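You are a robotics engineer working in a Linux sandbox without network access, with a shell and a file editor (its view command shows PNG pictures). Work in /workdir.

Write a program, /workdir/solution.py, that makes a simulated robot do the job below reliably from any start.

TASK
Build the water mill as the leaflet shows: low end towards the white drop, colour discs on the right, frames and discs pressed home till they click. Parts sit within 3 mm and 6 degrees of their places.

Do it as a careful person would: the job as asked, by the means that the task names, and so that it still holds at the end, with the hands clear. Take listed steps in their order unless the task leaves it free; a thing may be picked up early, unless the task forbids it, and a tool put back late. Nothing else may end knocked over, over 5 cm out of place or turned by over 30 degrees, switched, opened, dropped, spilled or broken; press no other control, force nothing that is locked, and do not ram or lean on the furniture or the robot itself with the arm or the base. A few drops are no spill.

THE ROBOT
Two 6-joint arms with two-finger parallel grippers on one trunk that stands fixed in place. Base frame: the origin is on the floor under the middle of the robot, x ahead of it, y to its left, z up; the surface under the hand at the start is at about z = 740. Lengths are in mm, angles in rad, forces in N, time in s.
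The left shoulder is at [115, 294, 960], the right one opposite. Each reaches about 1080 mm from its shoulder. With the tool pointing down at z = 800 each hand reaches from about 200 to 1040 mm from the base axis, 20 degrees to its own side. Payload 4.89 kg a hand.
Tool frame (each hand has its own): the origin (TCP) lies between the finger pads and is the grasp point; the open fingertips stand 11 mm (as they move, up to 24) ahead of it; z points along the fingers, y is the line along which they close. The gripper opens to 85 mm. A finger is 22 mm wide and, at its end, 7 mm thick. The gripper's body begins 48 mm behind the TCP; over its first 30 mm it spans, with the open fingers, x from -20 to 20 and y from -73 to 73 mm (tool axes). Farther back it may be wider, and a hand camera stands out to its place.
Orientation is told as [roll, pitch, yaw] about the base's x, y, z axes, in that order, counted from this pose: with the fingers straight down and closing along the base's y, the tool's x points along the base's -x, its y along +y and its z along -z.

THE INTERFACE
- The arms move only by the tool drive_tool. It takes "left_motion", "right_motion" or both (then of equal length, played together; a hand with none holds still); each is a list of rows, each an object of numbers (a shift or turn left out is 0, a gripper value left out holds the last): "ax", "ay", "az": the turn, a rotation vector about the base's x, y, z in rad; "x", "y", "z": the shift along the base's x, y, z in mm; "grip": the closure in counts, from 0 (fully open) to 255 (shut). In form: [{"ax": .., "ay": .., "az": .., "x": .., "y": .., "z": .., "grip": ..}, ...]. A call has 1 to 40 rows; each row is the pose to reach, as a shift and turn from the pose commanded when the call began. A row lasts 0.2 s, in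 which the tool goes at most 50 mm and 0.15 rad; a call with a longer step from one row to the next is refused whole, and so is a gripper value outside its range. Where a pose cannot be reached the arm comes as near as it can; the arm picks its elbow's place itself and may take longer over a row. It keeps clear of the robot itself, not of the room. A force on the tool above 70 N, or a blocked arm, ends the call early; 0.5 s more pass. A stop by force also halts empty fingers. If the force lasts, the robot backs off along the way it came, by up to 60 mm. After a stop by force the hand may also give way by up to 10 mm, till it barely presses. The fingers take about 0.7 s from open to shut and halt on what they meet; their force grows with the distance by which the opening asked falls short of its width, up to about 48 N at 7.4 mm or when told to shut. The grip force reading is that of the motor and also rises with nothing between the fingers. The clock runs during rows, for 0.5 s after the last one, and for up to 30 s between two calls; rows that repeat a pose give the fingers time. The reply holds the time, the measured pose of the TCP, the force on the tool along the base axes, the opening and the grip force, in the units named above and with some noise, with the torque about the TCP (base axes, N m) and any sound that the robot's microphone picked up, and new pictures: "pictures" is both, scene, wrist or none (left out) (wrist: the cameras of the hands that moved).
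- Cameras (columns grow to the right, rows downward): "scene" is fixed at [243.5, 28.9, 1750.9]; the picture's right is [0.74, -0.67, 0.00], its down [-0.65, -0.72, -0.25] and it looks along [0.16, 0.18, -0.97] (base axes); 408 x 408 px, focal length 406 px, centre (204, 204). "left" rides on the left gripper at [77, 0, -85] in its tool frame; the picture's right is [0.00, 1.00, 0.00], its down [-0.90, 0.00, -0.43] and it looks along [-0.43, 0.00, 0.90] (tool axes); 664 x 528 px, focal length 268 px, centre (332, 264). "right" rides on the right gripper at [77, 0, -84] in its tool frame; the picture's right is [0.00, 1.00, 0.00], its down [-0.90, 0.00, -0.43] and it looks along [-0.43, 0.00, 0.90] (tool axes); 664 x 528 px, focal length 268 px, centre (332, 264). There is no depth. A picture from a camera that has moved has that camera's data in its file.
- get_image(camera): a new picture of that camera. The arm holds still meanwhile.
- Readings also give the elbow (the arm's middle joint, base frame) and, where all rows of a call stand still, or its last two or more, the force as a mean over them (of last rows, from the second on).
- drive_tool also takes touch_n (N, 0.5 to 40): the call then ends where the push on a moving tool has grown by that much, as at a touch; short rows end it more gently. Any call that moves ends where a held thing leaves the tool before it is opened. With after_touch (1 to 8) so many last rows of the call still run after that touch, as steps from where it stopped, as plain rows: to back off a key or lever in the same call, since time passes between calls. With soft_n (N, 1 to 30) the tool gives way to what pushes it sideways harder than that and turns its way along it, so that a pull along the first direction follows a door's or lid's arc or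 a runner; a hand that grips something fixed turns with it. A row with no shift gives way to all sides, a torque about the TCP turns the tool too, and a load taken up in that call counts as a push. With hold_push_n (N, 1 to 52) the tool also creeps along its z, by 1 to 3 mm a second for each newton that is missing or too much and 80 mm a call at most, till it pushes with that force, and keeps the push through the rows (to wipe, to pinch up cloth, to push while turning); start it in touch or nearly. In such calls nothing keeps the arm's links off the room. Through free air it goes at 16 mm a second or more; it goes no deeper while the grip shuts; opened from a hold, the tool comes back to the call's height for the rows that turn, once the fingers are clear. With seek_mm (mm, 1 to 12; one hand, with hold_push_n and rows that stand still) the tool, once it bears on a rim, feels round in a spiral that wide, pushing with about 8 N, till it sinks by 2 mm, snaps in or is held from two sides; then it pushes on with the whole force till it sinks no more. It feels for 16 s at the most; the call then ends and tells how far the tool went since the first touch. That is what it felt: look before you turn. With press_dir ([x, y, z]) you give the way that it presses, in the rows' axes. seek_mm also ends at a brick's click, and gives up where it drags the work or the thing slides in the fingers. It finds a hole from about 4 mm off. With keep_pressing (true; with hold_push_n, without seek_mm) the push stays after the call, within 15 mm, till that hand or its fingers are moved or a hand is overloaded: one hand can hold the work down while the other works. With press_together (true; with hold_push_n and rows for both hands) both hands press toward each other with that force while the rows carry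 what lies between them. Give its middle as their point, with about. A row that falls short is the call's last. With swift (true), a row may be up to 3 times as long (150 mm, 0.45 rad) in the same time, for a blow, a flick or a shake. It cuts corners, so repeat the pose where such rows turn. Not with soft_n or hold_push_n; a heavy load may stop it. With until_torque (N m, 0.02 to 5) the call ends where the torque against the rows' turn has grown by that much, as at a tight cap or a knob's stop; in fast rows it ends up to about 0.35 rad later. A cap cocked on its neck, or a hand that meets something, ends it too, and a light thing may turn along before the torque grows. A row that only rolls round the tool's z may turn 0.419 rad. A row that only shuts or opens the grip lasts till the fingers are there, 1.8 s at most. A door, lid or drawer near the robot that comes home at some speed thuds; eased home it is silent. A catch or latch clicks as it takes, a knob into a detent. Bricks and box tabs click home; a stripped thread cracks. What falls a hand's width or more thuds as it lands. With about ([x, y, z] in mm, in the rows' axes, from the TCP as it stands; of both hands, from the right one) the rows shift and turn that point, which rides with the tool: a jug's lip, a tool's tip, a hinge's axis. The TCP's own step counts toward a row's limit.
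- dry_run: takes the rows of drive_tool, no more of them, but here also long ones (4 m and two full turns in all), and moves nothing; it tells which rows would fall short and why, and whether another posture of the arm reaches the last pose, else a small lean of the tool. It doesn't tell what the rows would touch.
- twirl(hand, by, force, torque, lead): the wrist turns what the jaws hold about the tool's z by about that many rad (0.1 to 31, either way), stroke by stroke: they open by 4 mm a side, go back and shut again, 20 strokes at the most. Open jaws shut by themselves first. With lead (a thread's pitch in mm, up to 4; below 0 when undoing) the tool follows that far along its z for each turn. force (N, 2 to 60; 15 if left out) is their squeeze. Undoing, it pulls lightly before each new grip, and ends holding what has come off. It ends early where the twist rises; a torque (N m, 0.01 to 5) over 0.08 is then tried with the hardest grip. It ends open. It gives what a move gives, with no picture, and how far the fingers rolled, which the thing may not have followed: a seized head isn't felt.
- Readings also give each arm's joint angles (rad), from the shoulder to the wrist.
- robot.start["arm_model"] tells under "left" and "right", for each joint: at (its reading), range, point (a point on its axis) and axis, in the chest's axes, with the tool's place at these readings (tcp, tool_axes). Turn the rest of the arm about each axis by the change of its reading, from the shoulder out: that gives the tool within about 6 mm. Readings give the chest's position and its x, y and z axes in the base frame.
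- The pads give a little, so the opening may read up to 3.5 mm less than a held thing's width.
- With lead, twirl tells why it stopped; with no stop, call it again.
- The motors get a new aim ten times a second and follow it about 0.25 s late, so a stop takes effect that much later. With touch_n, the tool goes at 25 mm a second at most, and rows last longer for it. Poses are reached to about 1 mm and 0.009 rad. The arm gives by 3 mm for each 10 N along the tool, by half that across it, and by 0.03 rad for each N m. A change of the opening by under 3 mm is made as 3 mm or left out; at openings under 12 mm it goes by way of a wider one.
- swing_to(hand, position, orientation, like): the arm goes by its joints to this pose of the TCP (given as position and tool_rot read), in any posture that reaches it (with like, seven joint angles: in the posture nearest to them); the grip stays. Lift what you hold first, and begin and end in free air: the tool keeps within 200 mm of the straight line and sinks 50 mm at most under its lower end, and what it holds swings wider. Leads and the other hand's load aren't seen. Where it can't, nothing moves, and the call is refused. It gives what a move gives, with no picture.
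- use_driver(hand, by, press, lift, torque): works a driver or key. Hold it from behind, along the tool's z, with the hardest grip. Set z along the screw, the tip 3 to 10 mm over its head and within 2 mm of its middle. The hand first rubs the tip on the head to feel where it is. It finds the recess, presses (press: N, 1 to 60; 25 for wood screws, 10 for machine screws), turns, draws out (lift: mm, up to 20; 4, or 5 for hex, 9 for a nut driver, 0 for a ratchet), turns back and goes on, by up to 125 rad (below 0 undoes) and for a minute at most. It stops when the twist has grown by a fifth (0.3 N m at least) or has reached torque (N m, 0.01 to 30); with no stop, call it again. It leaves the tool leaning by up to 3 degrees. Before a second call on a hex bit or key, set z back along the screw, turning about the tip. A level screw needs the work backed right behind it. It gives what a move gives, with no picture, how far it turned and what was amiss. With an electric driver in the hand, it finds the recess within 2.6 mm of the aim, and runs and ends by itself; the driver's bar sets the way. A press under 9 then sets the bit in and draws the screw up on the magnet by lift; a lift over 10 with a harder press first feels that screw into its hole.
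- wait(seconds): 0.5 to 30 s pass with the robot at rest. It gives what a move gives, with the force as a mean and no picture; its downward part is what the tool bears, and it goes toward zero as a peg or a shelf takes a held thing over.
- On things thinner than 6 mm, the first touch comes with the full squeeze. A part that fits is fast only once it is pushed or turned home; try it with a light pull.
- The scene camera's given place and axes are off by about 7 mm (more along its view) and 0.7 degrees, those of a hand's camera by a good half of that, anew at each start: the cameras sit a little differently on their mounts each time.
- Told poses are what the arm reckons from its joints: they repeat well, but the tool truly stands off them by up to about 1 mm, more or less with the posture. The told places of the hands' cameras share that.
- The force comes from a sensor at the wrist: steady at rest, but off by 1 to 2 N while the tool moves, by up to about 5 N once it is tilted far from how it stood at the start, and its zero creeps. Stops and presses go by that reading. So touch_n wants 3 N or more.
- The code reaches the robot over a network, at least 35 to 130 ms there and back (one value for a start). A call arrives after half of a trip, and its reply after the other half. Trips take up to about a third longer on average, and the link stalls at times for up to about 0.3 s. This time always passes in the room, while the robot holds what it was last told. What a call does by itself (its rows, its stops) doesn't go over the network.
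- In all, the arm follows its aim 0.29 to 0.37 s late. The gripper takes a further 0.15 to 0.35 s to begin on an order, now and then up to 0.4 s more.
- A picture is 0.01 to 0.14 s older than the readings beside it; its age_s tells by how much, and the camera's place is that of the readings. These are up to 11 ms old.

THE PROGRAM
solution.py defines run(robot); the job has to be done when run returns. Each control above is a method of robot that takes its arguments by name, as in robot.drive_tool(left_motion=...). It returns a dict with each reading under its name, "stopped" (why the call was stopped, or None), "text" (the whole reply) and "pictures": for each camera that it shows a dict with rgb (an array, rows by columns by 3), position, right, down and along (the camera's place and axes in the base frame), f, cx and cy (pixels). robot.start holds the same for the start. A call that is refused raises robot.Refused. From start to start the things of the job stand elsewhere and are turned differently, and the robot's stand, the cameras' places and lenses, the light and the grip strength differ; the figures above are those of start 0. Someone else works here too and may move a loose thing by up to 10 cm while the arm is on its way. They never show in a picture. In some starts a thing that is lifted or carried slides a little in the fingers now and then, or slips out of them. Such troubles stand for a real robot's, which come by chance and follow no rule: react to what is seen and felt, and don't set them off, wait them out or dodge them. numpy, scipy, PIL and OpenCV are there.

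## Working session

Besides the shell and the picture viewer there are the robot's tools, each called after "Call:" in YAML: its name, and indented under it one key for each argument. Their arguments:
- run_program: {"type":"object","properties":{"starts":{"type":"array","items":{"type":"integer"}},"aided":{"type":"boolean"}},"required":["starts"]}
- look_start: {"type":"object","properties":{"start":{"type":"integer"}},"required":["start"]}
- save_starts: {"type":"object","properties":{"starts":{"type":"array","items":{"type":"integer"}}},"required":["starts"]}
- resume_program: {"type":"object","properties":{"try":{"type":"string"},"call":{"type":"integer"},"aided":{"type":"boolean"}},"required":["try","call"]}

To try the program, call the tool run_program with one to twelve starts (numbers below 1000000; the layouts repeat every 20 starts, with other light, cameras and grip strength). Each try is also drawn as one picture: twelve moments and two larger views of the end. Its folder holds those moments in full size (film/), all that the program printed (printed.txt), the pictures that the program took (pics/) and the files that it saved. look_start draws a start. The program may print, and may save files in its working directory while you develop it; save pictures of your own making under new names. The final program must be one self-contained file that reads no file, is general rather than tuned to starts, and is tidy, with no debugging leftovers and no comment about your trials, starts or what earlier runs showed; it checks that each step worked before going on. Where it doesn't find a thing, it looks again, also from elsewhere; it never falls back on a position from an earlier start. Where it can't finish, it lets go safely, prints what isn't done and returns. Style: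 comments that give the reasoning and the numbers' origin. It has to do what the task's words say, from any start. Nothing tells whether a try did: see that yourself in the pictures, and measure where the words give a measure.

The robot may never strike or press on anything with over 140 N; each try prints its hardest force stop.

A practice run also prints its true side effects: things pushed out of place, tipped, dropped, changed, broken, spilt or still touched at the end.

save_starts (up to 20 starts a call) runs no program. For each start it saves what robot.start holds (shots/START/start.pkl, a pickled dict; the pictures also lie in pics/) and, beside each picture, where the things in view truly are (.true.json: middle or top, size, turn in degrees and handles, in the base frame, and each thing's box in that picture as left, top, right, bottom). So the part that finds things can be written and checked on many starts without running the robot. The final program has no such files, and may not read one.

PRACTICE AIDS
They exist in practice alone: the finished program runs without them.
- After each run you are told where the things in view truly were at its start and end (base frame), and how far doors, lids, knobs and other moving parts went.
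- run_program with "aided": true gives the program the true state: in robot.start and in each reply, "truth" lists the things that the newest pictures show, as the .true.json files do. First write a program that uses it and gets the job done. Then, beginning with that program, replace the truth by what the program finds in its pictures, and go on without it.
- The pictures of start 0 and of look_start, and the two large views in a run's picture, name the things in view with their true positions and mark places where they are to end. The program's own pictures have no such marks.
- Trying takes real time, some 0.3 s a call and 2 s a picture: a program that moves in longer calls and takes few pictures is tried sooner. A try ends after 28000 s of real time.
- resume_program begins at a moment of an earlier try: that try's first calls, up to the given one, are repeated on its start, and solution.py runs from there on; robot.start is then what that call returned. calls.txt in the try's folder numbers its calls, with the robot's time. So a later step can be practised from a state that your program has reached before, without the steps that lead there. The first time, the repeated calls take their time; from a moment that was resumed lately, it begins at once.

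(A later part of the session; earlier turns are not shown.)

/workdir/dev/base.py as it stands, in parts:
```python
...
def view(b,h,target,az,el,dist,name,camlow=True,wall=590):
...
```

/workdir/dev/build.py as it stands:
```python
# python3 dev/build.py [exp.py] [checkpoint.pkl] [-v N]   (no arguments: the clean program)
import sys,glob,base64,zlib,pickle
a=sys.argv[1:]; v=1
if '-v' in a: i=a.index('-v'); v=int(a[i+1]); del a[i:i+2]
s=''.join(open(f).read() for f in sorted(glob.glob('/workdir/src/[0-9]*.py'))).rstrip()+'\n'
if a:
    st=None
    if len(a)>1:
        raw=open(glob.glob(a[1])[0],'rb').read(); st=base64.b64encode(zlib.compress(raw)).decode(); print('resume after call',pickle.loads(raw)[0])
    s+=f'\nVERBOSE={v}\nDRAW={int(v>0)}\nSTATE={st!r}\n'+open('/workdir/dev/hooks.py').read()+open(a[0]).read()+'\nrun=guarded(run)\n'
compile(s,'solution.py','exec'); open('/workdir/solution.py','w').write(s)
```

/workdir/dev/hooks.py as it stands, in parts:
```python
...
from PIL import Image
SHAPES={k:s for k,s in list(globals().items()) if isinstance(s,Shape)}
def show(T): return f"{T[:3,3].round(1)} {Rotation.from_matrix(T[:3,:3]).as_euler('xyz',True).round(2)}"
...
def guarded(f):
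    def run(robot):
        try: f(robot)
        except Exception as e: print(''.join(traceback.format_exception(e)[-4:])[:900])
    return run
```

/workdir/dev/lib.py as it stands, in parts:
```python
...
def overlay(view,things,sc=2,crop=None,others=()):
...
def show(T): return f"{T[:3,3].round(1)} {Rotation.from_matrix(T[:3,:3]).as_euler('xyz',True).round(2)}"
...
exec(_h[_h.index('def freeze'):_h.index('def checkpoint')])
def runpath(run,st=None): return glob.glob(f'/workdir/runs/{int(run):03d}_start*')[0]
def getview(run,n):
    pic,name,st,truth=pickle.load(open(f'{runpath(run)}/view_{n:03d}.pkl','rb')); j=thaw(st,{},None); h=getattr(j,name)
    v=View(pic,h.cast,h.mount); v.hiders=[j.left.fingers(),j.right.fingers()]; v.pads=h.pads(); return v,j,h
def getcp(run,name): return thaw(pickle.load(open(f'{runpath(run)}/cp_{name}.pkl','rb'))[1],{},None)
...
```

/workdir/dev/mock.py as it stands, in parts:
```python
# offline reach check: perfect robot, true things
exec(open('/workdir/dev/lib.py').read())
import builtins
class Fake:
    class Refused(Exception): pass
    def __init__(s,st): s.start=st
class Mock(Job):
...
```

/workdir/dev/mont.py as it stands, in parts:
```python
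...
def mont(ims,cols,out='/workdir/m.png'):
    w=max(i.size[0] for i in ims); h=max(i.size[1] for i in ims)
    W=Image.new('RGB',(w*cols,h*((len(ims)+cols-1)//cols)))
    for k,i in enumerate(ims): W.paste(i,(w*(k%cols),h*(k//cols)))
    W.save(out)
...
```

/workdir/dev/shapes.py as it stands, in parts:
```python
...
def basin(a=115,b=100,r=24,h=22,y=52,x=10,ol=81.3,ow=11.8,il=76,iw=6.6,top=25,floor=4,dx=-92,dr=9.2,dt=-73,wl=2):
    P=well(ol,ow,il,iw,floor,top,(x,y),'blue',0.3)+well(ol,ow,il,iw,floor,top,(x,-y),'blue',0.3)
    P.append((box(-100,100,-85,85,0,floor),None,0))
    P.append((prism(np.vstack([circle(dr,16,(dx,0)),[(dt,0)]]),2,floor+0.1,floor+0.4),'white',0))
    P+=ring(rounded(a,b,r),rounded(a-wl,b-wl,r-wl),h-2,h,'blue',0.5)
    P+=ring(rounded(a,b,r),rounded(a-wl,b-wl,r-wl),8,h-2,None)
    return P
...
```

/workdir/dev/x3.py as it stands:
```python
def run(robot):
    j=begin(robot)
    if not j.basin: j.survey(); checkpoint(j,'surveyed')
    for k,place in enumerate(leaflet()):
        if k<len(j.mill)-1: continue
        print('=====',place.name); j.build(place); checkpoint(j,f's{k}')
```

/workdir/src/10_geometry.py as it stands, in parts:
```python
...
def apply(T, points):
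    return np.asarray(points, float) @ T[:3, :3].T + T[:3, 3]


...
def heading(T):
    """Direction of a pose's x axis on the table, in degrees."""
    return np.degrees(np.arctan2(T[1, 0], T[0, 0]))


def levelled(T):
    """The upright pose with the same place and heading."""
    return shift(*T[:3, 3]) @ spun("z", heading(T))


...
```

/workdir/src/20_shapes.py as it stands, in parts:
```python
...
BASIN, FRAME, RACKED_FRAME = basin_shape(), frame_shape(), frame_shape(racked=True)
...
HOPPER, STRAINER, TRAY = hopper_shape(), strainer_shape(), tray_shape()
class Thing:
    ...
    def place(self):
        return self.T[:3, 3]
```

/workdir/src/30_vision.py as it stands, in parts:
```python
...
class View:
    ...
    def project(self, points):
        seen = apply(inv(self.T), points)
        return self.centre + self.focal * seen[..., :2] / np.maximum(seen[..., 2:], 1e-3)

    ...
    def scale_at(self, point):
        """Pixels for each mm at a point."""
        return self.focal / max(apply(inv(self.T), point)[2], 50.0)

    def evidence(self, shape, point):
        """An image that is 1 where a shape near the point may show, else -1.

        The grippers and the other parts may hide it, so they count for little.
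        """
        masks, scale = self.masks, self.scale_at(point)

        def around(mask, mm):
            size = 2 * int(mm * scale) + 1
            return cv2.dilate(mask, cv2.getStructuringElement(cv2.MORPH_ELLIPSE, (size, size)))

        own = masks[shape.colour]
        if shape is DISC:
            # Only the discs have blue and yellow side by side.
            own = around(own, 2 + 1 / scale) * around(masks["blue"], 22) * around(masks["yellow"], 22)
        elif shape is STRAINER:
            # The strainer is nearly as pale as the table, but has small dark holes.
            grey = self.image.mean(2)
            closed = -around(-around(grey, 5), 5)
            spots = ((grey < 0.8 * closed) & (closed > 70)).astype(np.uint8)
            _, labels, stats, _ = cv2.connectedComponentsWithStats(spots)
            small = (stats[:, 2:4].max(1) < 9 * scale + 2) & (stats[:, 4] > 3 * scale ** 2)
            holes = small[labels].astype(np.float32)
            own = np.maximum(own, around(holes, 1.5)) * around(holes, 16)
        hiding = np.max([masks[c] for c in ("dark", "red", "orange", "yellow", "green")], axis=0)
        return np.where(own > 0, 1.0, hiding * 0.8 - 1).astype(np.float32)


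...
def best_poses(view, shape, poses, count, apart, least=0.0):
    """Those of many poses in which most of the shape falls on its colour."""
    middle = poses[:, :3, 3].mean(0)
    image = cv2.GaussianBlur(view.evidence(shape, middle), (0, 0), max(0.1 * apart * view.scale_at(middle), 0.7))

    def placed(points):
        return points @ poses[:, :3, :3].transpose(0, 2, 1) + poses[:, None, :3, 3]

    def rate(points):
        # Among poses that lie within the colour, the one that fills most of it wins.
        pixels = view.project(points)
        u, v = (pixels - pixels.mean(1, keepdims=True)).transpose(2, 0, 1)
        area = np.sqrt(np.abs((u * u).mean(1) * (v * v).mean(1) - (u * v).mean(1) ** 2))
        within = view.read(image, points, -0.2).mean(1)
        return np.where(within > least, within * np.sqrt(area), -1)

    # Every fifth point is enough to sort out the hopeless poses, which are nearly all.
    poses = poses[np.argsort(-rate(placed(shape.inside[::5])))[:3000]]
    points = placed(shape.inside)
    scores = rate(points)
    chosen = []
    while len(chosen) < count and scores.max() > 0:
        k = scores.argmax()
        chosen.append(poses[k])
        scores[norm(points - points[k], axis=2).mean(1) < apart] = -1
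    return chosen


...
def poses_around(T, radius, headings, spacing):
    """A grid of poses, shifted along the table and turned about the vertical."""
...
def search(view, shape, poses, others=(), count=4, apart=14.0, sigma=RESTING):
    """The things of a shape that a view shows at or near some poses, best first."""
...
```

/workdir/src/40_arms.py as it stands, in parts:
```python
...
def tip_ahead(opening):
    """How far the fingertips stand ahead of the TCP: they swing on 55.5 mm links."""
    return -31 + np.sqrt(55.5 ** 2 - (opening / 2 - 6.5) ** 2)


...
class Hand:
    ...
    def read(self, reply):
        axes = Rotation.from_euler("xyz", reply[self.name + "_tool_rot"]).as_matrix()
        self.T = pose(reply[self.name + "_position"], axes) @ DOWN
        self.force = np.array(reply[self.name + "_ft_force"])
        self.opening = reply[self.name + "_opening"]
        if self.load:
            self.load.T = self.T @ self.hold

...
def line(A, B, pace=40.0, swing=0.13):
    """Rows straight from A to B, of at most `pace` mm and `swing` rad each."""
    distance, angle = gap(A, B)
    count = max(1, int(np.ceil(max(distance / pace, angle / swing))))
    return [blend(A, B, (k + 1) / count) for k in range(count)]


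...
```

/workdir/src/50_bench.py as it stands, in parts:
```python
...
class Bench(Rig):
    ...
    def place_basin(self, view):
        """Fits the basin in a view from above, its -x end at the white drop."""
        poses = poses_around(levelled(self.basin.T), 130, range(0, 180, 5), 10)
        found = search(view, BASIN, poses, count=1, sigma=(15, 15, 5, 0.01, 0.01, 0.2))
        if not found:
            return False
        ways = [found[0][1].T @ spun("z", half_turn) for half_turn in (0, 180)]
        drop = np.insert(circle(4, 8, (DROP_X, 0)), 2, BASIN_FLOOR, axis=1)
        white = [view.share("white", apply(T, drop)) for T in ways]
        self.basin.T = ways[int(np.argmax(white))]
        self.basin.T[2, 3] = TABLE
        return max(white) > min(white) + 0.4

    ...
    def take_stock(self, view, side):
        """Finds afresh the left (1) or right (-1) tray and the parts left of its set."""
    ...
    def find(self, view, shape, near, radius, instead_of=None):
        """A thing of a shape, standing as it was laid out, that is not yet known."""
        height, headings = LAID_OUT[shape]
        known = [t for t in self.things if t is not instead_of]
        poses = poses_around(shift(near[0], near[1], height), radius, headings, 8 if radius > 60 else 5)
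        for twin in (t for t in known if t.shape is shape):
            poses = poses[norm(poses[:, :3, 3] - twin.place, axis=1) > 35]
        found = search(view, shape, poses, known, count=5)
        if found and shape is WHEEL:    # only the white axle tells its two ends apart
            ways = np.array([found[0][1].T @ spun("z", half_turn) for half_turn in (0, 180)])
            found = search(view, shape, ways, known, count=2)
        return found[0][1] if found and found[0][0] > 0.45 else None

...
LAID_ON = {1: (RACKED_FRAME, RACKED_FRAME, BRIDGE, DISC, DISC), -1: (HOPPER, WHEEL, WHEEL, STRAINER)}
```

View /workdir/runs/021_start4/film.png

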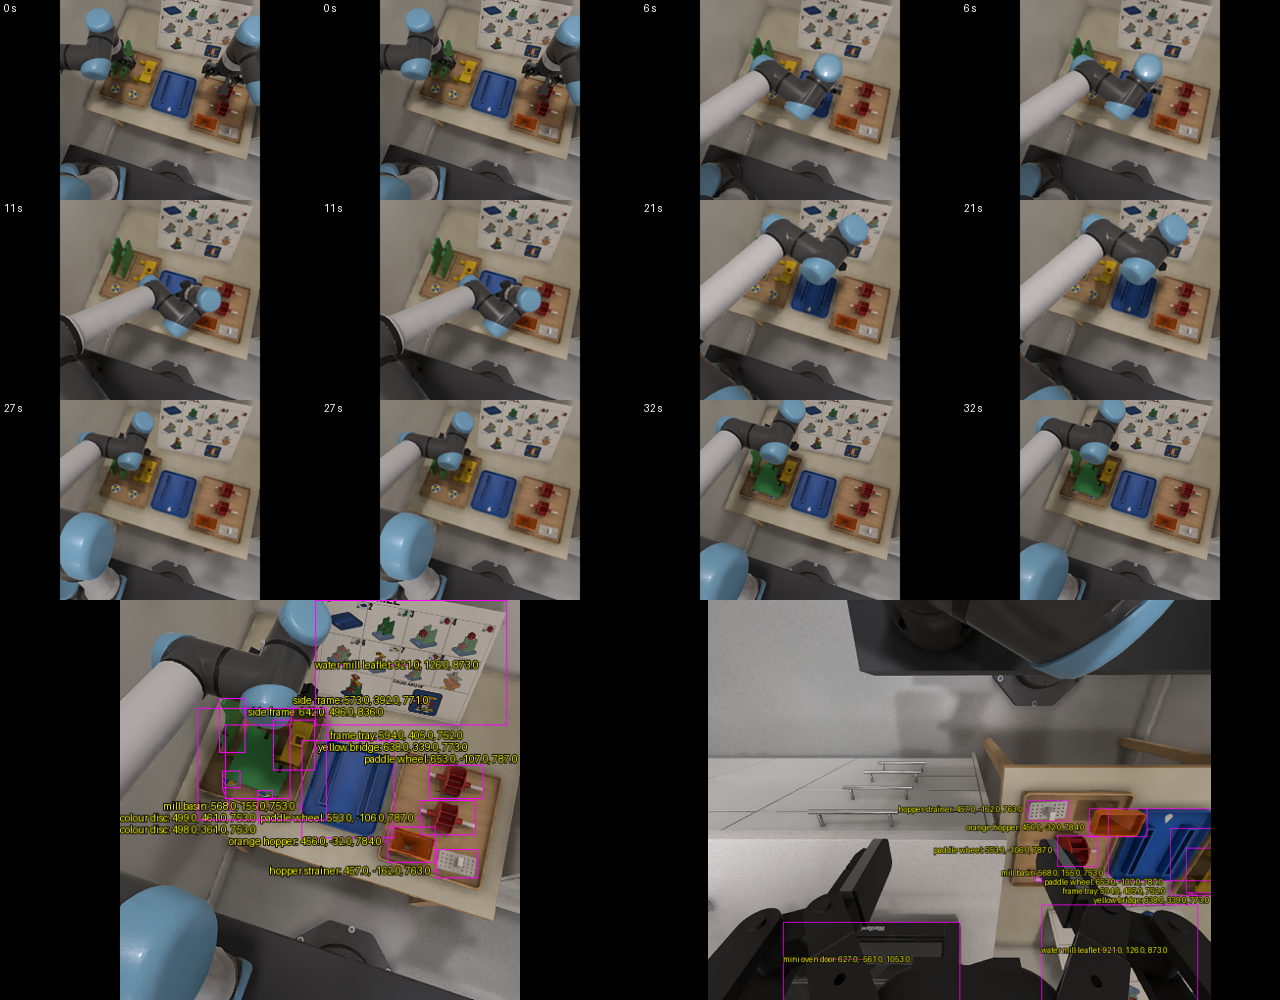

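```bash
cd /workdir && python3 - <<'E'
import re
s=open('dev/lib.py').read()
s=s.replace("""def runpath(run,st=None): return glob.glob(f'/workdir/runs/{int(run):03d}_start*')[0]""","""def runpath(run):
    r,_,st=str(run).partition('_'); return glob.glob(f'/workdir/runs/{int(r):03d}_start{st or "*"}')[0]""")
open('dev/lib.py','w').write(s)
E
cat dev/mont.py; cat > /tmp/a.py <<'E'
exec(open('/workdir/dev/lib.py').read())
v,j,h=getview('21_5',5)
print(show(j.basin.T))
a=overlay(v,[j.basin],sc=1)
b=Image.fromarray((v.masks['blue']*255).astype('uint8')[::-1,::-1].copy()).convert('RGB')
v2,j2,h2=getview('21_6',8)
c=overlay(v2,[],sc=1)
e=v2.evidence(STRAINER,np.array([700,-140,745.]))
d=Image.fromarray(((e+1)*127).astype('uint8')[::-1,::-1].copy()).convert('RGB')
m=Image.new('RGB',(1328,1056)); m.paste(a,(0,0)); m.paste(b,(664,0)); m.paste(c,(0,528)); m.paste(d,(664,528)); m.save('/workdir/m.png')
E
python3 /tmp/a.py
```

```text
import sys,pickle,glob
from PIL import Image
def load(run,i): return pickle.load(open(glob.glob(f'/workdir/runs/{run}*/snap_{i:03d}_*.pkl')[0],'rb'))
def mont(ims,cols,out='/workdir/m.png'):
    w=max(i.size[0] for i in ims); h=max(i.size[1] for i in ims)
    W=Image.new('RGB',(w*cols,h*((len(ims)+cols-1)//cols)))
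    for k,i in enumerate(ims): W.paste(i,(w*(k%cols),h*(k//cols)))
    W.save(out)
if __name__=='__main__':
    run=sys.argv[1]; cols=int(sys.argv[2])
    mont([Image.fromarray(load(run,int(i))['pic']['rgb']).rotate(180) for i in sys.argv[3:]],cols)
[520. 140. 740.] [0. 0. 0.]
```

View /workdir/m.png

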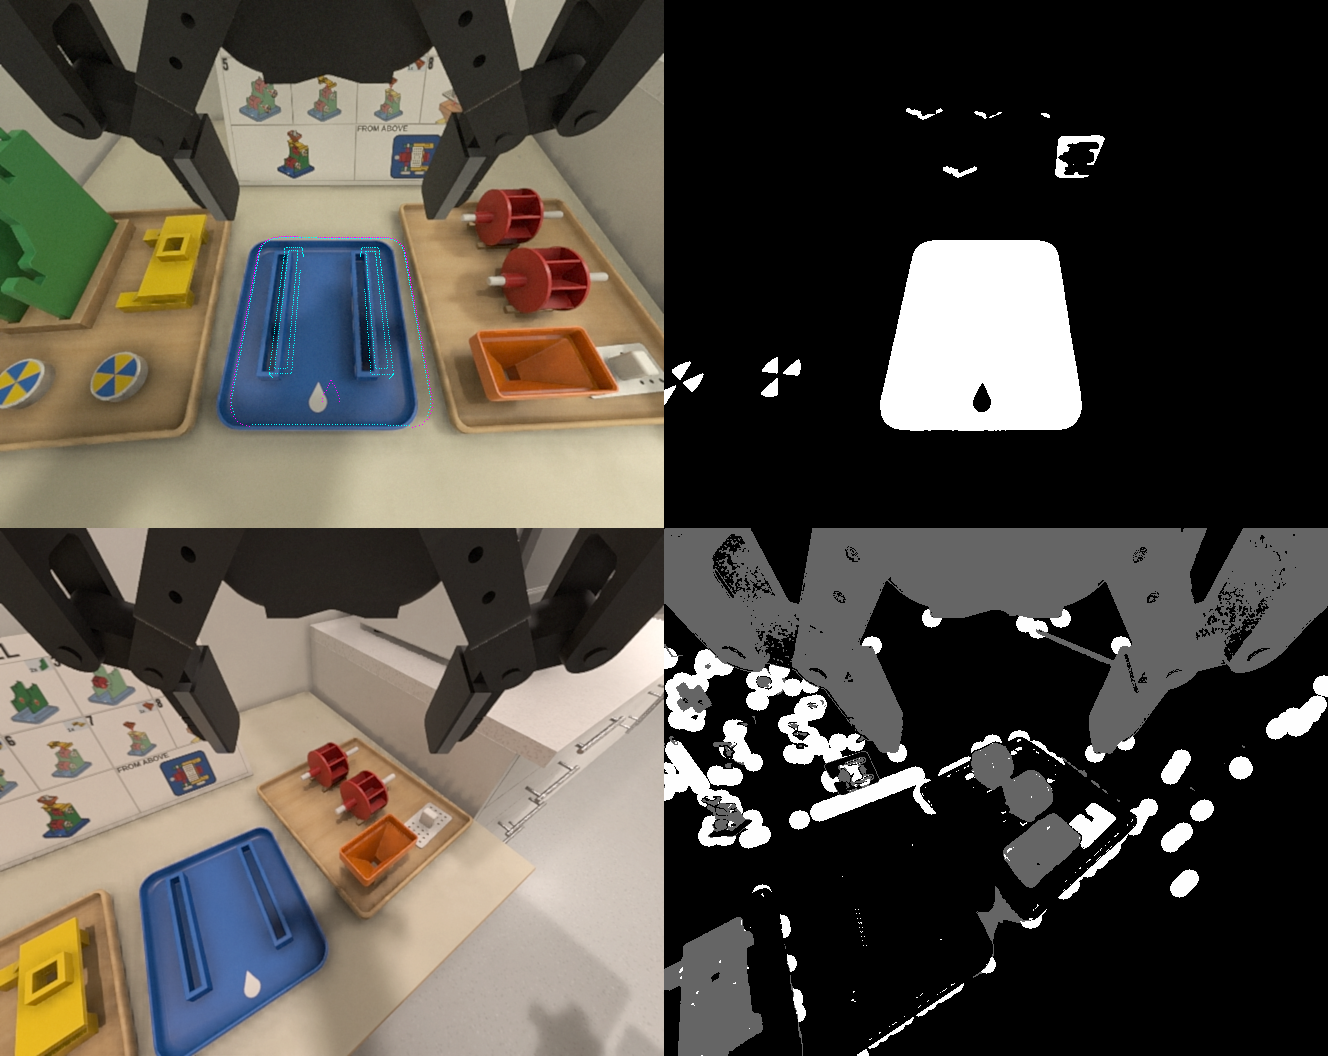

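```bash
cd /workdir && python3 - <<'E'
s=open('src/30_vision.py').read()
s=s.replace('''    def evidence(self, shape, point):
        """An image that is 1 where a shape near the point may show, else -1.
''','''    def evidence(self, shape, point, slack=0.0):
        """An image that is 1 within `slack` mm of where a shape near the point may show, else -1.
''')
s=s.replace("return np.where(own > 0, 1.0, hiding","return np.where(around(own, slack) > 0, 1.0, hiding")
s=s.replace('''    image = cv2.GaussianBlur(view.evidence(shape, middle), (0, 0), max(0.1 * apart * view.scale_at(middle), 0.7))
''','''    blur = max(0.1 * apart * view.scale_at(middle), 0.7)
    image = cv2.GaussianBlur(view.evidence(shape, middle, 0.2 * apart), (0, 0), blur)
''')
open('src/30_vision.py','w').write(s)
s=open('src/50_bench.py').read()
s=s.replace('''count=1, sigma=(15, 15, 5, 0.01, 0.01, 0.2))
        if not found:''','''count=5, apart=20, sigma=(15, 15, 5, 0.01, 0.01, 0.2))
        if not found or found[0][0] < 0.5:''')
s=s.replace('''        for twin in (t for t in known if t.shape is shape):
''','''        for planes in self.room[1:]:
            if planes[:, 3].min() < -2000:
                poses = poses[(poses[:, :3, 3] @ planes[:, :3].T + planes[:, 3]).max(1) > 0]
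        for twin in (t for t in known if t.shape is shape):
''')
open('src/50_bench.py','w').write(s)
E
cat > /tmp/a.py <<'E'
exec(open('/workdir/dev/lib.py').read())
for st in (1,2,3,4,5,6):
    v,j,h=getview(f'21_{st}',5)
    t0=time.time()
    poses = poses_around(levelled(j.basin.T), 130, range(0, 180, 5), 10)
    print(st,[(round(s,2),round(heading(t.T))) for s,t in search(v,BASIN,poses,count=5,apart=20,sigma=(15, 15, 5, 0.01, 0.01, 0.2))],time.time()-t0)
for st in (1,2,3,4,6):
    j=getcp(f'21_{st}','surveyed')
    for n,side in ((8,-1),(14,1)):
        v,_,h=getview(f'21_{st}',n); v.mount=j.left.mount; v.T=v.told@v.mount
        old=[(t.shape.name,t.place.round().tolist()) for t in j.things if t.shape in LAID_ON[side]]
        j.take_stock(v,side)
        new=[(t.shape.name,t.place.round().tolist()) for t in j.things if t.shape in LAID_ON[side]]
        print(st,side,[(n,min(norm(np.array(p)-q) for m,q in old if m==n).round(1) if any(m==n for m,q in old) else p) for n,p in new])
E
python3 /tmp/a.py
```

```text
1 [(np.float64(0.97), -175), (np.float64(0.97), -175), (np.float64(0.86), 5), (np.float64(0.59), -175), (np.float64(0.37), 95)] 0.9344286918640137
2 [(np.float64(0.87), 179), (np.float64(0.87), 179), (np.float64(0.87), 179), (np.float64(0.86), 179), (np.float64(0.77), 178)] 1.4466025829315186
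3 [(np.float64(0.85), 178), (np.float64(0.84), 178), (np.float64(0.84), 178), (np.float64(0.27), 88), (np.float64(0.18), -93)] 1.47369384765625
4 [(np.float64(0.96), 0), (np.float64(0.95), 0), (np.float64(0.83), -180), (np.float64(0.83), -180), (np.float64(0.83), 180)] 0.9078171253204346
5 [(np.float64(0.96), 0), (np.float64(0.96), 0), (np.float64(0.83), -180), (np.float64(0.82), -180), (np.float64(0.24), 90)] 0.764711856842041
6 [(np.float64(0.95), -5), (np.float64(0.84), 175), (np.float64(0.84), 175), (np.float64(0.79), 175), (np.float64(0.77), 175)] 0.7339334487915039
1 -1 [('hopper', np.float64(0.0)), ('wheel', np.float64(0.0)), ('wheel', np.float64(1.0)), ('strainer', np.float64(0.0))]
1 1 [('frame', np.float64(0.0)), ('frame', np.float64(0.0)), ('bridge', np.float64(0.0)), ('disc', np.float64(0.0)), ('disc', np.float64(0.0))]
2 -1 [('hopper', np.float64(0.0)), ('wheel', np.float64(0.0)), ('wheel', np.float64(0.0)), ('strainer', np.float64(0.0))]
2 1 [('frame', np.float64(0.0)), ('frame', np.float64(1.0)), ('bridge', np.float64(0.0)), ('disc', np.float64(0.0)), ('disc', np.float64(1.0))]
3 -1 [('hopper', np.float64(0.0)), ('wheel', np.float64(0.0)), ('wheel', np.float64(0.0)), ('strainer', np.float64(0.0))]
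3 1 [('frame', np.float64(0.0)), ('frame', np.float64(0.0)), ('bridge', np.float64(0.0)), ('disc', np.float64(1.0)), ('disc', np.float64(0.0))]
4 -1 [('hopper', np.float64(0.0)), ('wheel', np.float64(0.0)), ('wheel', np.float64(0.0)), ('strainer', np.float64(0.0))]
4 1 [('frame', np.float64(0.0)), ('frame', np.float64(0.0)), ('bridge', np.float64(0.0)), ('disc', np.float64(0.0)), ('disc', np.float64(1.4))]
6 -1 [('hopper', np.float64(0.0)), ('wheel', np.float64(0.0)), ('wheel', np.float64(1.0)), ('strainer', [707.0, -141.0, 745.0])]
6 1 [('frame', np.float64(0.0)), ('frame', np.float64(0.0)), ('bridge', np.float64(0.0)), ('disc', np.float64(0.0)), ('disc', np.float64(0.0))]
```

```bash
cd /workdir && python3 - <<'E'
s=open('dev/hooks.py').read()
s=s.replace("SHAPES={k:s","""import builtins
def print(*a,**k):
    with open('log.txt','a') as f: builtins.print(*a,**k,file=f)
SHAPES={k:s""",1)
s=s.replace("""        except Exception as e: print(''.join(traceback.format_exception(e)[-4:])[:900])""","""        except Exception as e:
            print(''.join(traceback.format_exception(e))); builtins.print(f'after #{SPY.n}, mill {len(JOB.mill)}:',repr(e)[:200])""")
open('dev/hooks.py','w').write(s)
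E
python3 dev/build.py dev/x3.py
```

```text
(no output)
```

Call:
run_program:
  starts: [5,7,8,9,10,11,12,13]

```text
start 5: the program ran to its end; ended at 133 s after 78 calls; force stops 0; side effects: mill frame1 is still touched; mill frame2 is still touched; picture: runs/022_start5/film.png
truly, at the start (base frame, mm): mill basin middle [518.0, 155.0, 753.0], turned -90.0 degrees; paddle wheel middle [653.0, -107.0, 787.0], turned 96.0 degrees; paddle wheel middle [553.0, -112.0, 787.0], turned 96.0 degrees; yellow bridge middle [593.0, 359.0, 773.0], turned 4.0 degrees; orange hopper middle [453.0, -43.0, 784.0], turned -88.0 degrees; hopper strainer middle [460.0, -173.0, 763.0], turned -85.0 degrees; side frame middle [584.0, 515.0, 836.0], turned -86.0 degrees; colour disc middle [445.0, 468.0, 753.0], turned -61.0 degrees; side frame middle [588.0, 458.0, 836.0], turned -86.0 degrees; colour disc middle [452.0, 368.0, 753.0], turned -36.0 degrees; wheel tray middle [560.0, -103.0, 753.0], turned -88.0 degrees; frame tray middle [544.0, 420.0, 752.0], turned -86.0 degrees; water mill leaflet middle [866.0, 101.0, 873.0], turned -90.0 degrees
truly, at the end (base frame, mm): mill basin middle [623.0, 42.0, 819.0], turned -90.0 degrees; paddle wheel middle [656.0, -184.0, 787.0], turned 0.0 degrees; paddle wheel middle [583.0, -9.0, 858.0], turned 74.0 degrees; yellow bridge middle [593.0, 359.0, 773.0], turned 4.0 degrees; orange hopper middle [458.0, -104.0, 784.0], turned -89.0 degrees; hopper strainer middle [460.0, -235.0, 763.0], turned -87.0 degrees; side frame middle [635.0, -53.0, 841.0], turned -90.0 degrees; colour disc middle [445.0, 468.0, 753.0], turned -61.0 degrees; side frame middle [635.0, 22.0, 914.0], turned -90.0 degrees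; colour disc middle [452.0, 368.0, 753.0], turned -36.0 degrees; wheel tray middle [564.0, -168.0, 753.0], turned -90.0 degrees; water mill leaflet middle [866.0, 101.0, 873.0], turned -90.0 degrees; mini oven door middle [577.0, -561.0, 1053.0], turned to -0.0 degrees (shut 0.0, open 88.0)
truly, parts that move: mini oven door turns from 0 (shut) to 88 (open) degrees: -0 at the start, -0 to -0 on the way, -0 at the end
after #78, mill 4: Trouble('the left hand fell short: out of reach')

start 7: the program ran to its end; ended at 384 s after 223 calls; force stops 0; side effects: none; picture: runs/022_start7/film.png
truly, at the start (base frame, mm): mill basin middle [491.0, 226.0, 753.0], turned -88.0 degrees; paddle wheel middle [538.0, -74.0, 787.0], turned 89.0 degrees; paddle wheel middle [438.0, -67.0, 787.0], turned 89.0 degrees; yellow bridge middle [528.0, 423.0, 773.0], turned -1.0 degrees; orange hopper middle [347.0, 12.0, 784.0], turned -94.0 degrees; hopper strainer middle [339.0, -118.0, 763.0], turned -91.0 degrees; side frame middle [532.0, 578.0, 836.0], turned -91.0 degrees; colour disc middle [390.0, 544.0, 753.0], turned -66.0 degrees; side frame middle [531.0, 521.0, 836.0], turned -91.0 degrees; colour disc middle [388.0, 444.0, 753.0], turned -41.0 degrees; wheel tray middle [447.0, -60.0, 753.0], turned -94.0 degrees; frame tray middle [484.0, 487.0, 752.0], turned -91.0 degrees; water mill leaflet middle [822.0, 122.0, 873.0], turned -90.0 degrees
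truly, at the end (base frame, mm): mill basin middle [494.0, 227.0, 753.0], turned -88.0 degrees; paddle wheel middle [525.0, 220.0, 891.0], turned -178.0 degrees; paddle wheel middle [454.0, 218.0, 816.0], turned -178.0 degrees; yellow bridge middle [527.0, 229.0, 936.0], turned -89.0 degrees; orange hopper middle [502.0, 229.0, 982.0], turned -88.0 degrees; hopper strainer middle [503.0, 229.0, 1020.0], turned -88.0 degrees; side frame middle [508.0, 176.0, 835.0], turned -88.0 degrees; colour disc middle [527.0, 156.0, 891.0], turned -178.0 degrees; side frame middle [505.0, 280.0, 835.0], turned -88.0 degrees; colour disc middle [456.0, 154.0, 816.0], turned -178.0 degrees; mini oven door middle [527.0, -511.0, 1053.0], turned to -0.0 degrees (shut 0.0, open 88.0); water mill leaflet middle [822.0, 122.0, 873.0], turned -90.0 degrees; frame tray middle [484.0, 487.0, 752.0], turned -91.0 degrees; wheel tray middle [447.0, -60.0, 753.0], turned -94.0 degrees
truly, parts that move: mini oven door turns from 0 (shut) to 88 (open) degrees: -0 at the start, -0 to -0 on the way, -0 at the end

start 8: the program ran to its end; ended at 379 s after 218 calls; force stops 0; side effects: none; picture: runs/022_start8/film.png
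truly, at the start (base frame, mm): mill basin middle [450.0, 143.0, 753.0], turned -87.0 degrees; paddle wheel middle [566.0, -122.0, 787.0], turned 96.0 degrees; paddle wheel middle [466.0, -127.0, 787.0], turned 96.0 degrees; yellow bridge middle [564.0, 346.0, 773.0], turned 1.0 degrees; orange hopper middle [365.0, -59.0, 784.0], turned -87.0 degrees; hopper strainer middle [374.0, -189.0, 763.0], turned -84.0 degrees; side frame middle [564.0, 502.0, 836.0], turned -89.0 degrees; colour disc middle [422.0, 463.0, 753.0], turned -64.0 degrees; side frame middle [565.0, 445.0, 836.0], turned -89.0 degrees; colour disc middle [424.0, 363.0, 753.0], turned -39.0 degrees; wheel tray middle [473.0, -119.0, 753.0], turned -87.0 degrees; frame tray middle [518.0, 409.0, 752.0], turned -89.0 degrees; water mill leaflet middle [801.0, 109.0, 873.0], turned -88.0 degrees
truly, at the end (base frame, mm): mill basin middle [451.0, 146.0, 753.0], turned -87.0 degrees; paddle wheel middle [481.0, 140.0, 891.0], turned -177.0 degrees; paddle wheel middle [412.0, 137.0, 816.0], turned -177.0 degrees; yellow bridge middle [483.0, 148.0, 936.0], turned -87.0 degrees; orange hopper middle [459.0, 147.0, 982.0], turned -87.0 degrees; hopper strainer middle [459.0, 147.0, 1020.0], turned -87.0 degrees; side frame middle [465.0, 95.0, 835.0], turned -87.0 degrees; colour disc middle [484.0, 75.0, 891.0], turned -177.0 degrees; side frame middle [460.0, 199.0, 835.0], turned -87.0 degrees; colour disc middle [415.0, 72.0, 816.0], turned -177.0 degrees; mini oven door middle [527.0, -561.0, 1053.0], turned to -0.0 degrees (shut 0.0, open 88.0); water mill leaflet middle [801.0, 109.0, 873.0], turned -88.0 degrees; wheel tray middle [473.0, -119.0, 753.0], turned -87.0 degrees; frame tray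 middle [518.0, 409.0, 752.0], turned -89.0 degrees
truly, parts that move: mini oven door turns from 0 (shut) to 88 (open) degrees: -0 at the start, -0 to -0 on the way, -0 at the end

start 9: the program ran to its end; ended at 369 s after 224 calls; force stops 0; side effects: none; picture: runs/022_start9/film.png
truly, at the start (base frame, mm): mill basin middle [526.0, 151.0, 753.0], turned -91.0 degrees; paddle wheel middle [586.0, -109.0, 787.0], turned 95.0 degrees; paddle wheel middle [486.0, -112.0, 787.0], turned 95.0 degrees; yellow bridge middle [566.0, 369.0, 773.0], turned 4.0 degrees; orange hopper middle [387.0, -42.0, 784.0], turned -88.0 degrees; hopper strainer middle [392.0, -172.0, 763.0], turned -85.0 degrees; side frame middle [556.0, 525.0, 836.0], turned -86.0 degrees; colour disc middle [417.0, 477.0, 753.0], turned -61.0 degrees; side frame middle [560.0, 468.0, 836.0], turned -86.0 degrees; colour disc middle [425.0, 377.0, 753.0], turned -36.0 degrees; wheel tray middle [493.0, -104.0, 753.0], turned -88.0 degrees; frame tray middle [516.0, 429.0, 752.0], turned -86.0 degrees; water mill leaflet middle [864.0, 171.0, 873.0], turned -94.0 degrees
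truly, at the end (base frame, mm): mill basin middle [528.0, 152.0, 753.0], turned -92.0 degrees; paddle wheel middle [558.0, 144.0, 891.0], turned 178.0 degrees; paddle wheel middle [488.0, 146.0, 816.0], turned -1.0 degrees; yellow bridge middle [561.0, 152.0, 936.0], turned -92.0 degrees; orange hopper middle [536.0, 153.0, 982.0], turned -92.0 degrees; hopper strainer middle [536.0, 153.0, 1020.0], turned -92.0 degrees; side frame middle [539.0, 100.0, 835.0], turned -92.0 degrees; colour disc middle [556.0, 79.0, 891.0], turned 178.0 degrees; side frame middle [542.0, 204.0, 835.0], turned -92.0 degrees; colour disc middle [486.0, 82.0, 816.0], turned 179.0 degrees; mini oven door middle [577.0, -561.0, 1053.0], turned to -0.0 degrees (shut 0.0, open 88.0); water mill leaflet middle [864.0, 171.0, 873.0], turned -94.0 degrees; wheel tray middle [494.0, -104.0, 753.0], turned -88.0 degrees
truly, parts that move: mini oven door turns from 0 (shut) to 88 (open) degrees: -0 at the start, -0 to -0 on the way, -0 at the end

start 10: the program ran to its end; ended at 363 s after 223 calls; force stops 0; side effects: none; picture: runs/022_start10/film.png
truly, at the start (base frame, mm): mill basin middle [604.0, 153.0, 753.0], turned -88.0 degrees; paddle wheel middle [677.0, -124.0, 787.0], turned 89.0 degrees; paddle wheel middle [577.0, -116.0, 787.0], turned 89.0 degrees; yellow bridge middle [635.0, 351.0, 773.0], turned 0.0 degrees; orange hopper middle [486.0, -36.0, 784.0], turned -94.0 degrees; hopper strainer middle [478.0, -166.0, 763.0], turned -91.0 degrees; side frame middle [636.0, 507.0, 836.0], turned -90.0 degrees; colour disc middle [494.0, 469.0, 753.0], turned -65.0 degrees; side frame middle [636.0, 450.0, 836.0], turned -90.0 degrees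; colour disc middle [495.0, 369.0, 753.0], turned -40.0 degrees; frame tray middle [590.0, 414.0, 752.0], turned -90.0 degrees; wheel tray middle [585.0, -109.0, 753.0], turned -94.0 degrees
truly, at the end (base frame, mm): mill basin middle [604.0, 153.0, 753.0], turned -88.0 degrees; paddle wheel middle [635.0, 146.0, 891.0], turned 2.0 degrees; paddle wheel middle [564.0, 143.0, 816.0], turned 2.0 degrees; yellow bridge middle [637.0, 154.0, 936.0], turned -88.0 degrees; orange hopper middle [612.0, 153.0, 982.0], turned -88.0 degrees; hopper strainer middle [613.0, 153.0, 1020.0], turned -88.0 degrees; side frame middle [618.0, 101.0, 835.0], turned -88.0 degrees; colour disc middle [637.0, 81.0, 891.0], turned -178.0 degrees; side frame middle [615.0, 205.0, 835.0], turned -88.0 degrees; colour disc middle [567.0, 79.0, 816.0], turned -178.0 degrees; wheel tray middle [585.0, -109.0, 753.0], turned -94.0 degrees; mini oven door middle [677.0, -561.0, 1053.0], turned to -0.0 degrees (shut 0.0, open 88.0); water mill leaflet middle [956.0, 58.0, 873.0], turned -86.0 degrees; frame tray middle [590.0, 414.0, 752.0], turned -90.0 degrees
truly, parts that move: mini oven door turns from 0 (shut) to 88 (open) degrees: -0 at the start, -0 to -0 on the way, -0 at the end

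start 11: the program ran to its end; ended at 68 s after 44 calls; force stops 0; side effects: none; picture: runs/022_start11/film.png
truly, at the start (base frame, mm): mill basin middle [616.0, 354.0, 753.0], turned -89.0 degrees; paddle wheel middle [747.0, 70.0, 787.0], turned 88.0 degrees; paddle wheel middle [647.0, 81.0, 787.0], turned 88.0 degrees; yellow bridge middle [621.0, 555.0, 773.0], turned -2.0 degrees; orange hopper middle [558.0, 163.0, 784.0], turned -96.0 degrees; hopper strainer middle [547.0, 34.0, 763.0], turned -93.0 degrees; side frame middle [627.0, 710.0, 836.0], turned -92.0 degrees; colour disc middle [484.0, 677.0, 753.0], turned -67.0 degrees; side frame middle [626.0, 653.0, 836.0], turned -92.0 degrees; colour disc middle [482.0, 577.0, 753.0], turned -42.0 degrees; wheel tray middle [656.0, 88.0, 753.0], turned -96.0 degrees; frame tray middle [578.0, 620.0, 752.0], turned -92.0 degrees; mini oven door middle [677.0, -361.0, 1053.0], turned to -0.0 degrees (shut 0.0, open 88.0)
truly, at the end (base frame, mm): mill basin middle [618.0, 352.0, 753.0], turned -89.0 degrees; paddle wheel middle [747.0, 70.0, 787.0], turned 88.0 degrees; paddle wheel middle [647.0, 81.0, 787.0], turned 88.0 degrees; yellow bridge middle [614.0, 584.0, 773.0], turned -4.0 degrees; orange hopper middle [558.0, 163.0, 784.0], turned -96.0 degrees; hopper strainer middle [547.0, 34.0, 763.0], turned -93.0 degrees; side frame middle [659.0, 505.0, 792.0], turned -90.0 degrees; colour disc middle [484.0, 677.0, 753.0], turned -67.0 degrees; colour disc middle [482.0, 577.0, 753.0], turned -42.0 degrees; mini oven door middle [677.0, -361.0, 1053.0], turned to -0.0 degrees (shut 0.0, open 88.0); frame tray middle [578.0, 620.0, 752.0], turned -92.0 degrees
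truly, parts that move: mini oven door turns from 0 (shut) to 88 (open) degrees: -0 at the start, -0 to -0 on the way, -0 at the end
after #44, mill 2: Trouble('the frame has left the fingers')

start 12: the program ran to its end; ended at 373 s after 223 calls; force stops 0; side effects: none; picture: runs/022_start12/film.png
truly, at the start (base frame, mm): mill basin middle [560.0, 207.0, 753.0], turned -94.0 degrees; paddle wheel middle [583.0, -75.0, 787.0], turned 96.0 degrees; paddle wheel middle [483.0, -80.0, 787.0], turned 96.0 degrees; yellow bridge middle [582.0, 426.0, 773.0], turned 1.0 degrees; orange hopper middle [382.0, -12.0, 784.0], turned -87.0 degrees; hopper strainer middle [391.0, -142.0, 763.0], turned -84.0 degrees; side frame middle [581.0, 582.0, 836.0], turned -89.0 degrees; colour disc middle [439.0, 542.0, 753.0], turned -64.0 degrees; side frame middle [582.0, 525.0, 836.0], turned -89.0 degrees; colour disc middle [442.0, 442.0, 753.0], turned -39.0 degrees; frame tray middle [536.0, 489.0, 752.0], turned -89.0 degrees; wheel tray middle [490.0, -72.0, 753.0], turned -87.0 degrees; water mill leaflet middle [842.0, 141.0, 873.0], turned -100.0 degrees
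truly, at the end (base frame, mm): mill basin middle [561.0, 207.0, 753.0], turned -94.0 degrees; paddle wheel middle [590.0, 196.0, 891.0], turned 175.0 degrees; paddle wheel middle [520.0, 202.0, 816.0], turned -4.0 degrees; yellow bridge middle [593.0, 205.0, 936.0], turned -94.0 degrees; orange hopper middle [569.0, 207.0, 982.0], turned -94.0 degrees; hopper strainer middle [569.0, 207.0, 1020.0], turned -94.0 degrees; side frame middle [569.0, 155.0, 835.0], turned -94.0 degrees; colour disc middle [585.0, 132.0, 891.0], turned 176.0 degrees; side frame middle [576.0, 258.0, 835.0], turned -94.0 degrees; colour disc middle [515.0, 137.0, 816.0], turned 176.0 degrees; mini oven door middle [577.0, -511.0, 1053.0], turned to -0.0 degrees (shut 0.0, open 88.0); water mill leaflet middle [842.0, 141.0, 873.0], turned -100.0 degrees; wheel tray middle [490.0, -72.0, 753.0], turned -87.0 degrees
truly, parts that move: mini oven door turns from 0 (shut) to 88 (open) degrees: -0 at the start, -0 to -0 on the way, -0 at the end

start 13: the program ran to its end; ended at 390 s after 225 calls; force stops 0; side effects: none; picture: runs/022_start13/film.png
truly, at the start (base frame, mm): mill basin middle [638.0, 358.0, 753.0], turned -83.0 degrees; paddle wheel middle [695.0, 87.0, 787.0], turned 94.0 degrees; paddle wheel middle [595.0, 86.0, 787.0], turned 94.0 degrees; yellow bridge middle [638.0, 576.0, 773.0], turned 0.0 degrees; orange hopper middle [497.0, 158.0, 784.0], turned -89.0 degrees; hopper strainer middle [501.0, 28.0, 763.0], turned -86.0 degrees; side frame middle [639.0, 732.0, 836.0], turned -90.0 degrees; colour disc middle [497.0, 694.0, 753.0], turned -65.0 degrees; side frame middle [639.0, 675.0, 836.0], turned -90.0 degrees; colour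 disc middle [498.0, 594.0, 753.0], turned -40.0 degrees; wheel tray middle [603.0, 94.0, 753.0], turned -89.0 degrees; frame tray middle [593.0, 640.0, 752.0], turned -90.0 degrees; mini oven door middle [677.0, -361.0, 1053.0], turned to -0.0 degrees (shut 0.0, open 88.0)
truly, at the end (base frame, mm): mill basin middle [639.0, 357.0, 753.0], turned -82.0 degrees; paddle wheel middle [669.0, 354.0, 891.0], turned -172.0 degrees; paddle wheel middle [600.0, 345.0, 816.0], turned 8.0 degrees; yellow bridge middle [671.0, 362.0, 936.0], turned -82.0 degrees; orange hopper middle [646.0, 359.0, 982.0], turned -83.0 degrees; hopper strainer middle [647.0, 359.0, 1020.0], turned -83.0 degrees; side frame middle [658.0, 308.0, 835.0], turned -82.0 degrees; colour disc middle [678.0, 290.0, 891.0], turned -172.0 degrees; side frame middle [644.0, 411.0, 835.0], turned -82.0 degrees; colour disc middle [609.0, 281.0, 816.0], turned -172.0 degrees; mini oven door middle [677.0, -361.0, 1053.0], turned to -0.0 degrees (shut 0.0, open 88.0); water mill leaflet middle [932.0, 228.0, 873.0], turned -79.0 degrees; wheel tray middle [603.0, 94.0, 753.0], turned -89.0 degrees
truly, parts that move: mini oven door turns from 0 (shut) to 88 (open) degrees: -0 at the start, -0 to -0 on the way, -0 at the end
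```

```bash
cd /workdir && sed -n '/===== lower wheel/,$p' runs/022_start5/log.txt | grep -v '^  File\|^    ' | cut -c1-200 | head -42; echo; sed -n '/===== second frame/,$p' runs/022_start11/log.txt | grep -v '^  File\|^    '| cut -c1-200 | head -14
```

```text
===== lower wheel
#60 t100.9 l 13r g69  p[554.2, -104.0, 865.8] F[-0.5, 0.1, 0.1] M[-0.01, -0.07, 0.01] o62.4  
#61 look left
   fit wheel sup 0.88 n 193 dx [-1.1  -0.22 -1.52] [ 0.18  0.   -0.43] -> [ 553.1 -103.7  785.5] [0.18 0.   2.81]
#62 t102.4 l 2r  p[553.0, -103.7, 854.7] F[-0.5, 0.5, 0.6] M[-0.07, -0.1, 0.0] o62.4  
#63 t104.8 l 8r {'touch_n': 8} p[553.2, -103.8, 819.7] F[-0.2, 0.2, 0.3] M[-0.01, -0.01, 0.03] o62.4  
#64 t107.3 l 2r g255  p[553.2, -103.8, 819.9] F[-0.4, 0.1, 0.5] M[0.0, -0.03, 0.03] o43.9  
#65 t109.2 l 5r  p[553.1, -103.6, 844.8] F[0.1, -0.1, -1.0] M[0.01, 0.02, 0.0] o43.9  
#67 t114.3 l 20r  p[478.2, 156.0, 894.9] F[-0.6, 0.1, -0.1] M[0.01, -0.08, 0.01] o43.9  
#68 look left
   fit wheel sup 0.84 n 144 dx [-3.84 -0.19  0.83] [-0.23  5.65 -0.3 ] -> [478.4 155.9 859.8] [0.13 5.88 0.76]
   fit basin sup 0.61 n 317 dx [ 1.47 -0.92 -0.69] [ 0.06 -0.02  0.1 ] -> [519.8 155.2 739.3] [ 0.06 -0.02  0.52]
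#69 t116.0 l 2r  p[476.3, 155.2, 880.2] F[-0.1, -0.3, -0.1] M[0.06, -0.01, 0.02] o43.9  
#70 look left
   fit wheel sup 0.77 n 128 dx [ 1.6  -0.13  0.46] [ 0.11 -1.63  0.08] -> [479.6 155.  844.9] [ 0.11 -1.6   0.69]
   fit basin sup 0.70 n 351 dx [-0.1  -0.03 -0.61] [ 0.05  0.03 -0.04] -> [519.7 155.1 739.4] [0.05 0.03 0.48]
#71 t117.8 l 2r  p[477.4, 155.1, 878.4] F[-0.9, -0.2, -0.2] M[0.04, -0.11, 0.02] o43.9  
#72 t124.1 l 26r {'touch_n': 5} p[477.7, 155.2, 849.2] F[-0.2, -0.2, 0.7] M[-0.01, -0.07, 0.0] o43.9 stopped in row 26 (left hand): the force on the tool changed by as much as was asked; the commanded
#73 look left
   fit wheel sup 0.75 n 91 dx [ 1.43  0.03 -0.42] [-0.05 -2.21 -0.17] -> [479.8 155.1 814.2] [ 0.25 -2.03  0.64]
   fit basin sup 0.76 n 348 dx [-0.09 -0.15 -0.58] [ 0.06 -0.03 -0.01] -> [519.6 155.  739.4] [ 0.06 -0.03  0.47]
   left [ 0.2  0.5 -0.8] [ 0.2  -2.    0.17]
#74 t126.2 l 2r g93  p[477.7, 155.3, 849.3] F[-0.2, -0.1, 0.9] M[0.01, -0.03, 0.01] o54.0  
#75 t128.1 l 5r  p[477.2, 155.2, 894.8] F[-0.3, 0.1, -0.3] M[-0.01, -0.03, 0.0] o54.0  
#76 look left
   fit wheel sup 0.88 n 162 dx [-0.13  0.9  -0.43] [0.45 0.46 0.17] -> [479.4 155.5 814.6] [0.51 0.42 0.64]
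   fit basin sup 0.71 n 404 dx [ 0.11  0.27 -0.69] [ 0.1  -0.06 -0.01] -> [519.7 155.3 739.3] [ 0.1  -0.06  0.46]
   check [-0.2  0.7 -0.3] [0.41 0.48 0.18]
== checkpoint s2 after call 76
===== upper wheel
#78 t133.3 l 13r g69  p[654.4, -97.7, 880.6] F[-2.3, 1.7, 30.7] M[2.17, 0.32, -0.25] o66.7  
Traceback (most recent call last):
<run_path>.Trouble: the left hand fell short: out of reach


===== second frame
#37 t57.4 l 8r g166  p[623.8, 700.4, 968.7] F[-1.7, 1.9, -0.6] M[-0.22, -0.22, -0.09] o29.6  
#38 look left
   fit frame sup 0.96 n 216 dx [ 1.4   0.72 -0.15] [-0.06 -0.08  0.29] -> [628.4 711.  748.9] [-0.06 -0.08 -1.2 ]
#39 t58.8 l 2r  p[626.1, 700.8, 958.6] F[-1.4, 2.0, -0.1] M[-0.27, -0.18, -0.07] o29.6  
#40 t60.9 l 7r {'touch_n': 8} p[626.1, 700.8, 923.9] F[-1.3, 1.9, -0.1] M[-0.25, -0.16, -0.06] o29.6  
#41 t62.4 l 2r g255  p[626.1, 700.8, 924.0] F[-1.2, 1.6, 0.9] M[-0.27, -0.02, -0.01] o26.4  
#42 t64.1 l 5r  p[626.0, 700.9, 948.7] F[-1.3, 1.5, -1.5] M[-0.18, -0.15, -0.08] o26.4  
#44 t68.1 l 20r  p[628.3, 438.7, 1130.4] F[-1.6, 2.0, -0.4] M[-0.26, -0.18, -0.09] o0.0 stopped in row 15 (left hand): the held thing left the tool; the commanded pose is now the measured one {'heard'
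Traceback (most recent call last):
<run_path>.Trouble: the frame has left the fingers
```

```bash
cd /workdir && python3 - <<'E'
import glob,re,numpy as np
for d in sorted(glob.glob('runs/02[12]_*')):
    f=d+'/log.txt' if '022' in d else d+'/printed.txt'
    L=open(f).read().split('\n'); part=None; out=[]
    for l in L:
        if l.startswith('====='): part=l[6:]
        if not part: continue
        m=re.match(r'\s+fit (\w+) sup ([\d.]+) n (\d+) dx \[(.*?)\] \[(.*?)\]',l)
        if m:
            dx=np.array(m[4].split(),float); dr=np.array(m[5].split(),float)
            if m[1]=='disc': dr[:]=0
            if np.linalg.norm(dx)>4.5 or np.abs(dr).max()>4 or float(m[2])<0.45: out.append(f'{part}:{m[1]} s{m[2]} n{m[3]} {dx.round().astype(int)} {dr.round().astype(int)}')
        if 'search' in l: out.append(part+':'+l.strip()[:70])
    print(d[5:],'; '.join(out)[:700])
E
```

```text
021_start1 
021_start2 
021_start3 first frame:frame s0.97 n210 [ 2 -6  0] [0 0 5]; lower wheel:wheel s0.79 n130 [-3  0  0] [0 5 0]; hopper:hopper s0.99 n145 [-3 -1  0] [ 0  0 -5]
021_start4 
021_start5 
021_start6 lower wheel:wheel s0.79 n134 [0 0 7] [-1 -1 -1]
022_start10 
022_start11 
022_start12 lower wheel:wheel s0.83 n141 [-3  0  1] [0 4 0]
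022_start13 
022_start5 lower wheel:wheel s0.84 n144 [-4  0  1] [0 6 0]
022_start7 
022_start8 lower wheel:wheel s0.78 n133 [-2  0  0] [0 4 0]; lower wheel:wheel s0.82 n138 [3 0 1] [ 0 -6  0]
022_start9 lower wheel:wheel s0.90 n151 [-2  0  1] [0 4 0]; strainer:strainer s0.19 n66 [0 3 0] [0 0 0]; strainer:search strainer [(0.9, [393.0, -171.0, 745.0], 5), (0.12, [373.0, -174
```

```bash
cd /workdir && cat > /tmp/a.py <<'E'
exec(open('/workdir/dev/lib.py').read())
j=getcp('22_7','surveyed')
v,_,h=getview('22_7',14); v.mount=j.left.mount; v.T=v.told@v.mount
ims=[]
def ortho(v,h,x):
    sc=8; ys=np.arange(0,75*sc)/sc; zs=np.arange(0,60*sc)/sc
    tip=tip_ahead(h.opening)
    Y,Z=np.meshgrid(ys+h.opening/2-15,tip+8-zs)
    P=apply(h.T,np.stack([np.full_like(Y,x),Y,Z],-1).reshape(-1,3))
    uv=v.project(P).reshape(*Y.shape,2).astype('float32')
    im=cv2.remap((255*(v.image/255)**0.55).astype('uint8'),uv,None,cv2.INTER_CUBIC)
    for k in range(0,55,5):
        cv2.line(im,(0,(8+k)*sc),(600,(8+k)*sc),(255,0,0),1); cv2.putText(im,str(k),(2,(8+k)*sc-2),0,0.45,(255,255,0))
    for k in (0,7,11.4,15,20): cv2.line(im,(int((15+k)*sc),0),(int((15+k)*sc),480),(0,255,0),1)
    return Image.fromarray(im)
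ims.append(ortho(v,h,11))
v,_,h=getview('22_7',17); ims.append(ortho(v,h,11)); print(h.opening)
mont(ims,2)
E
python3 /tmp/a.py
```

```text
30.0
```

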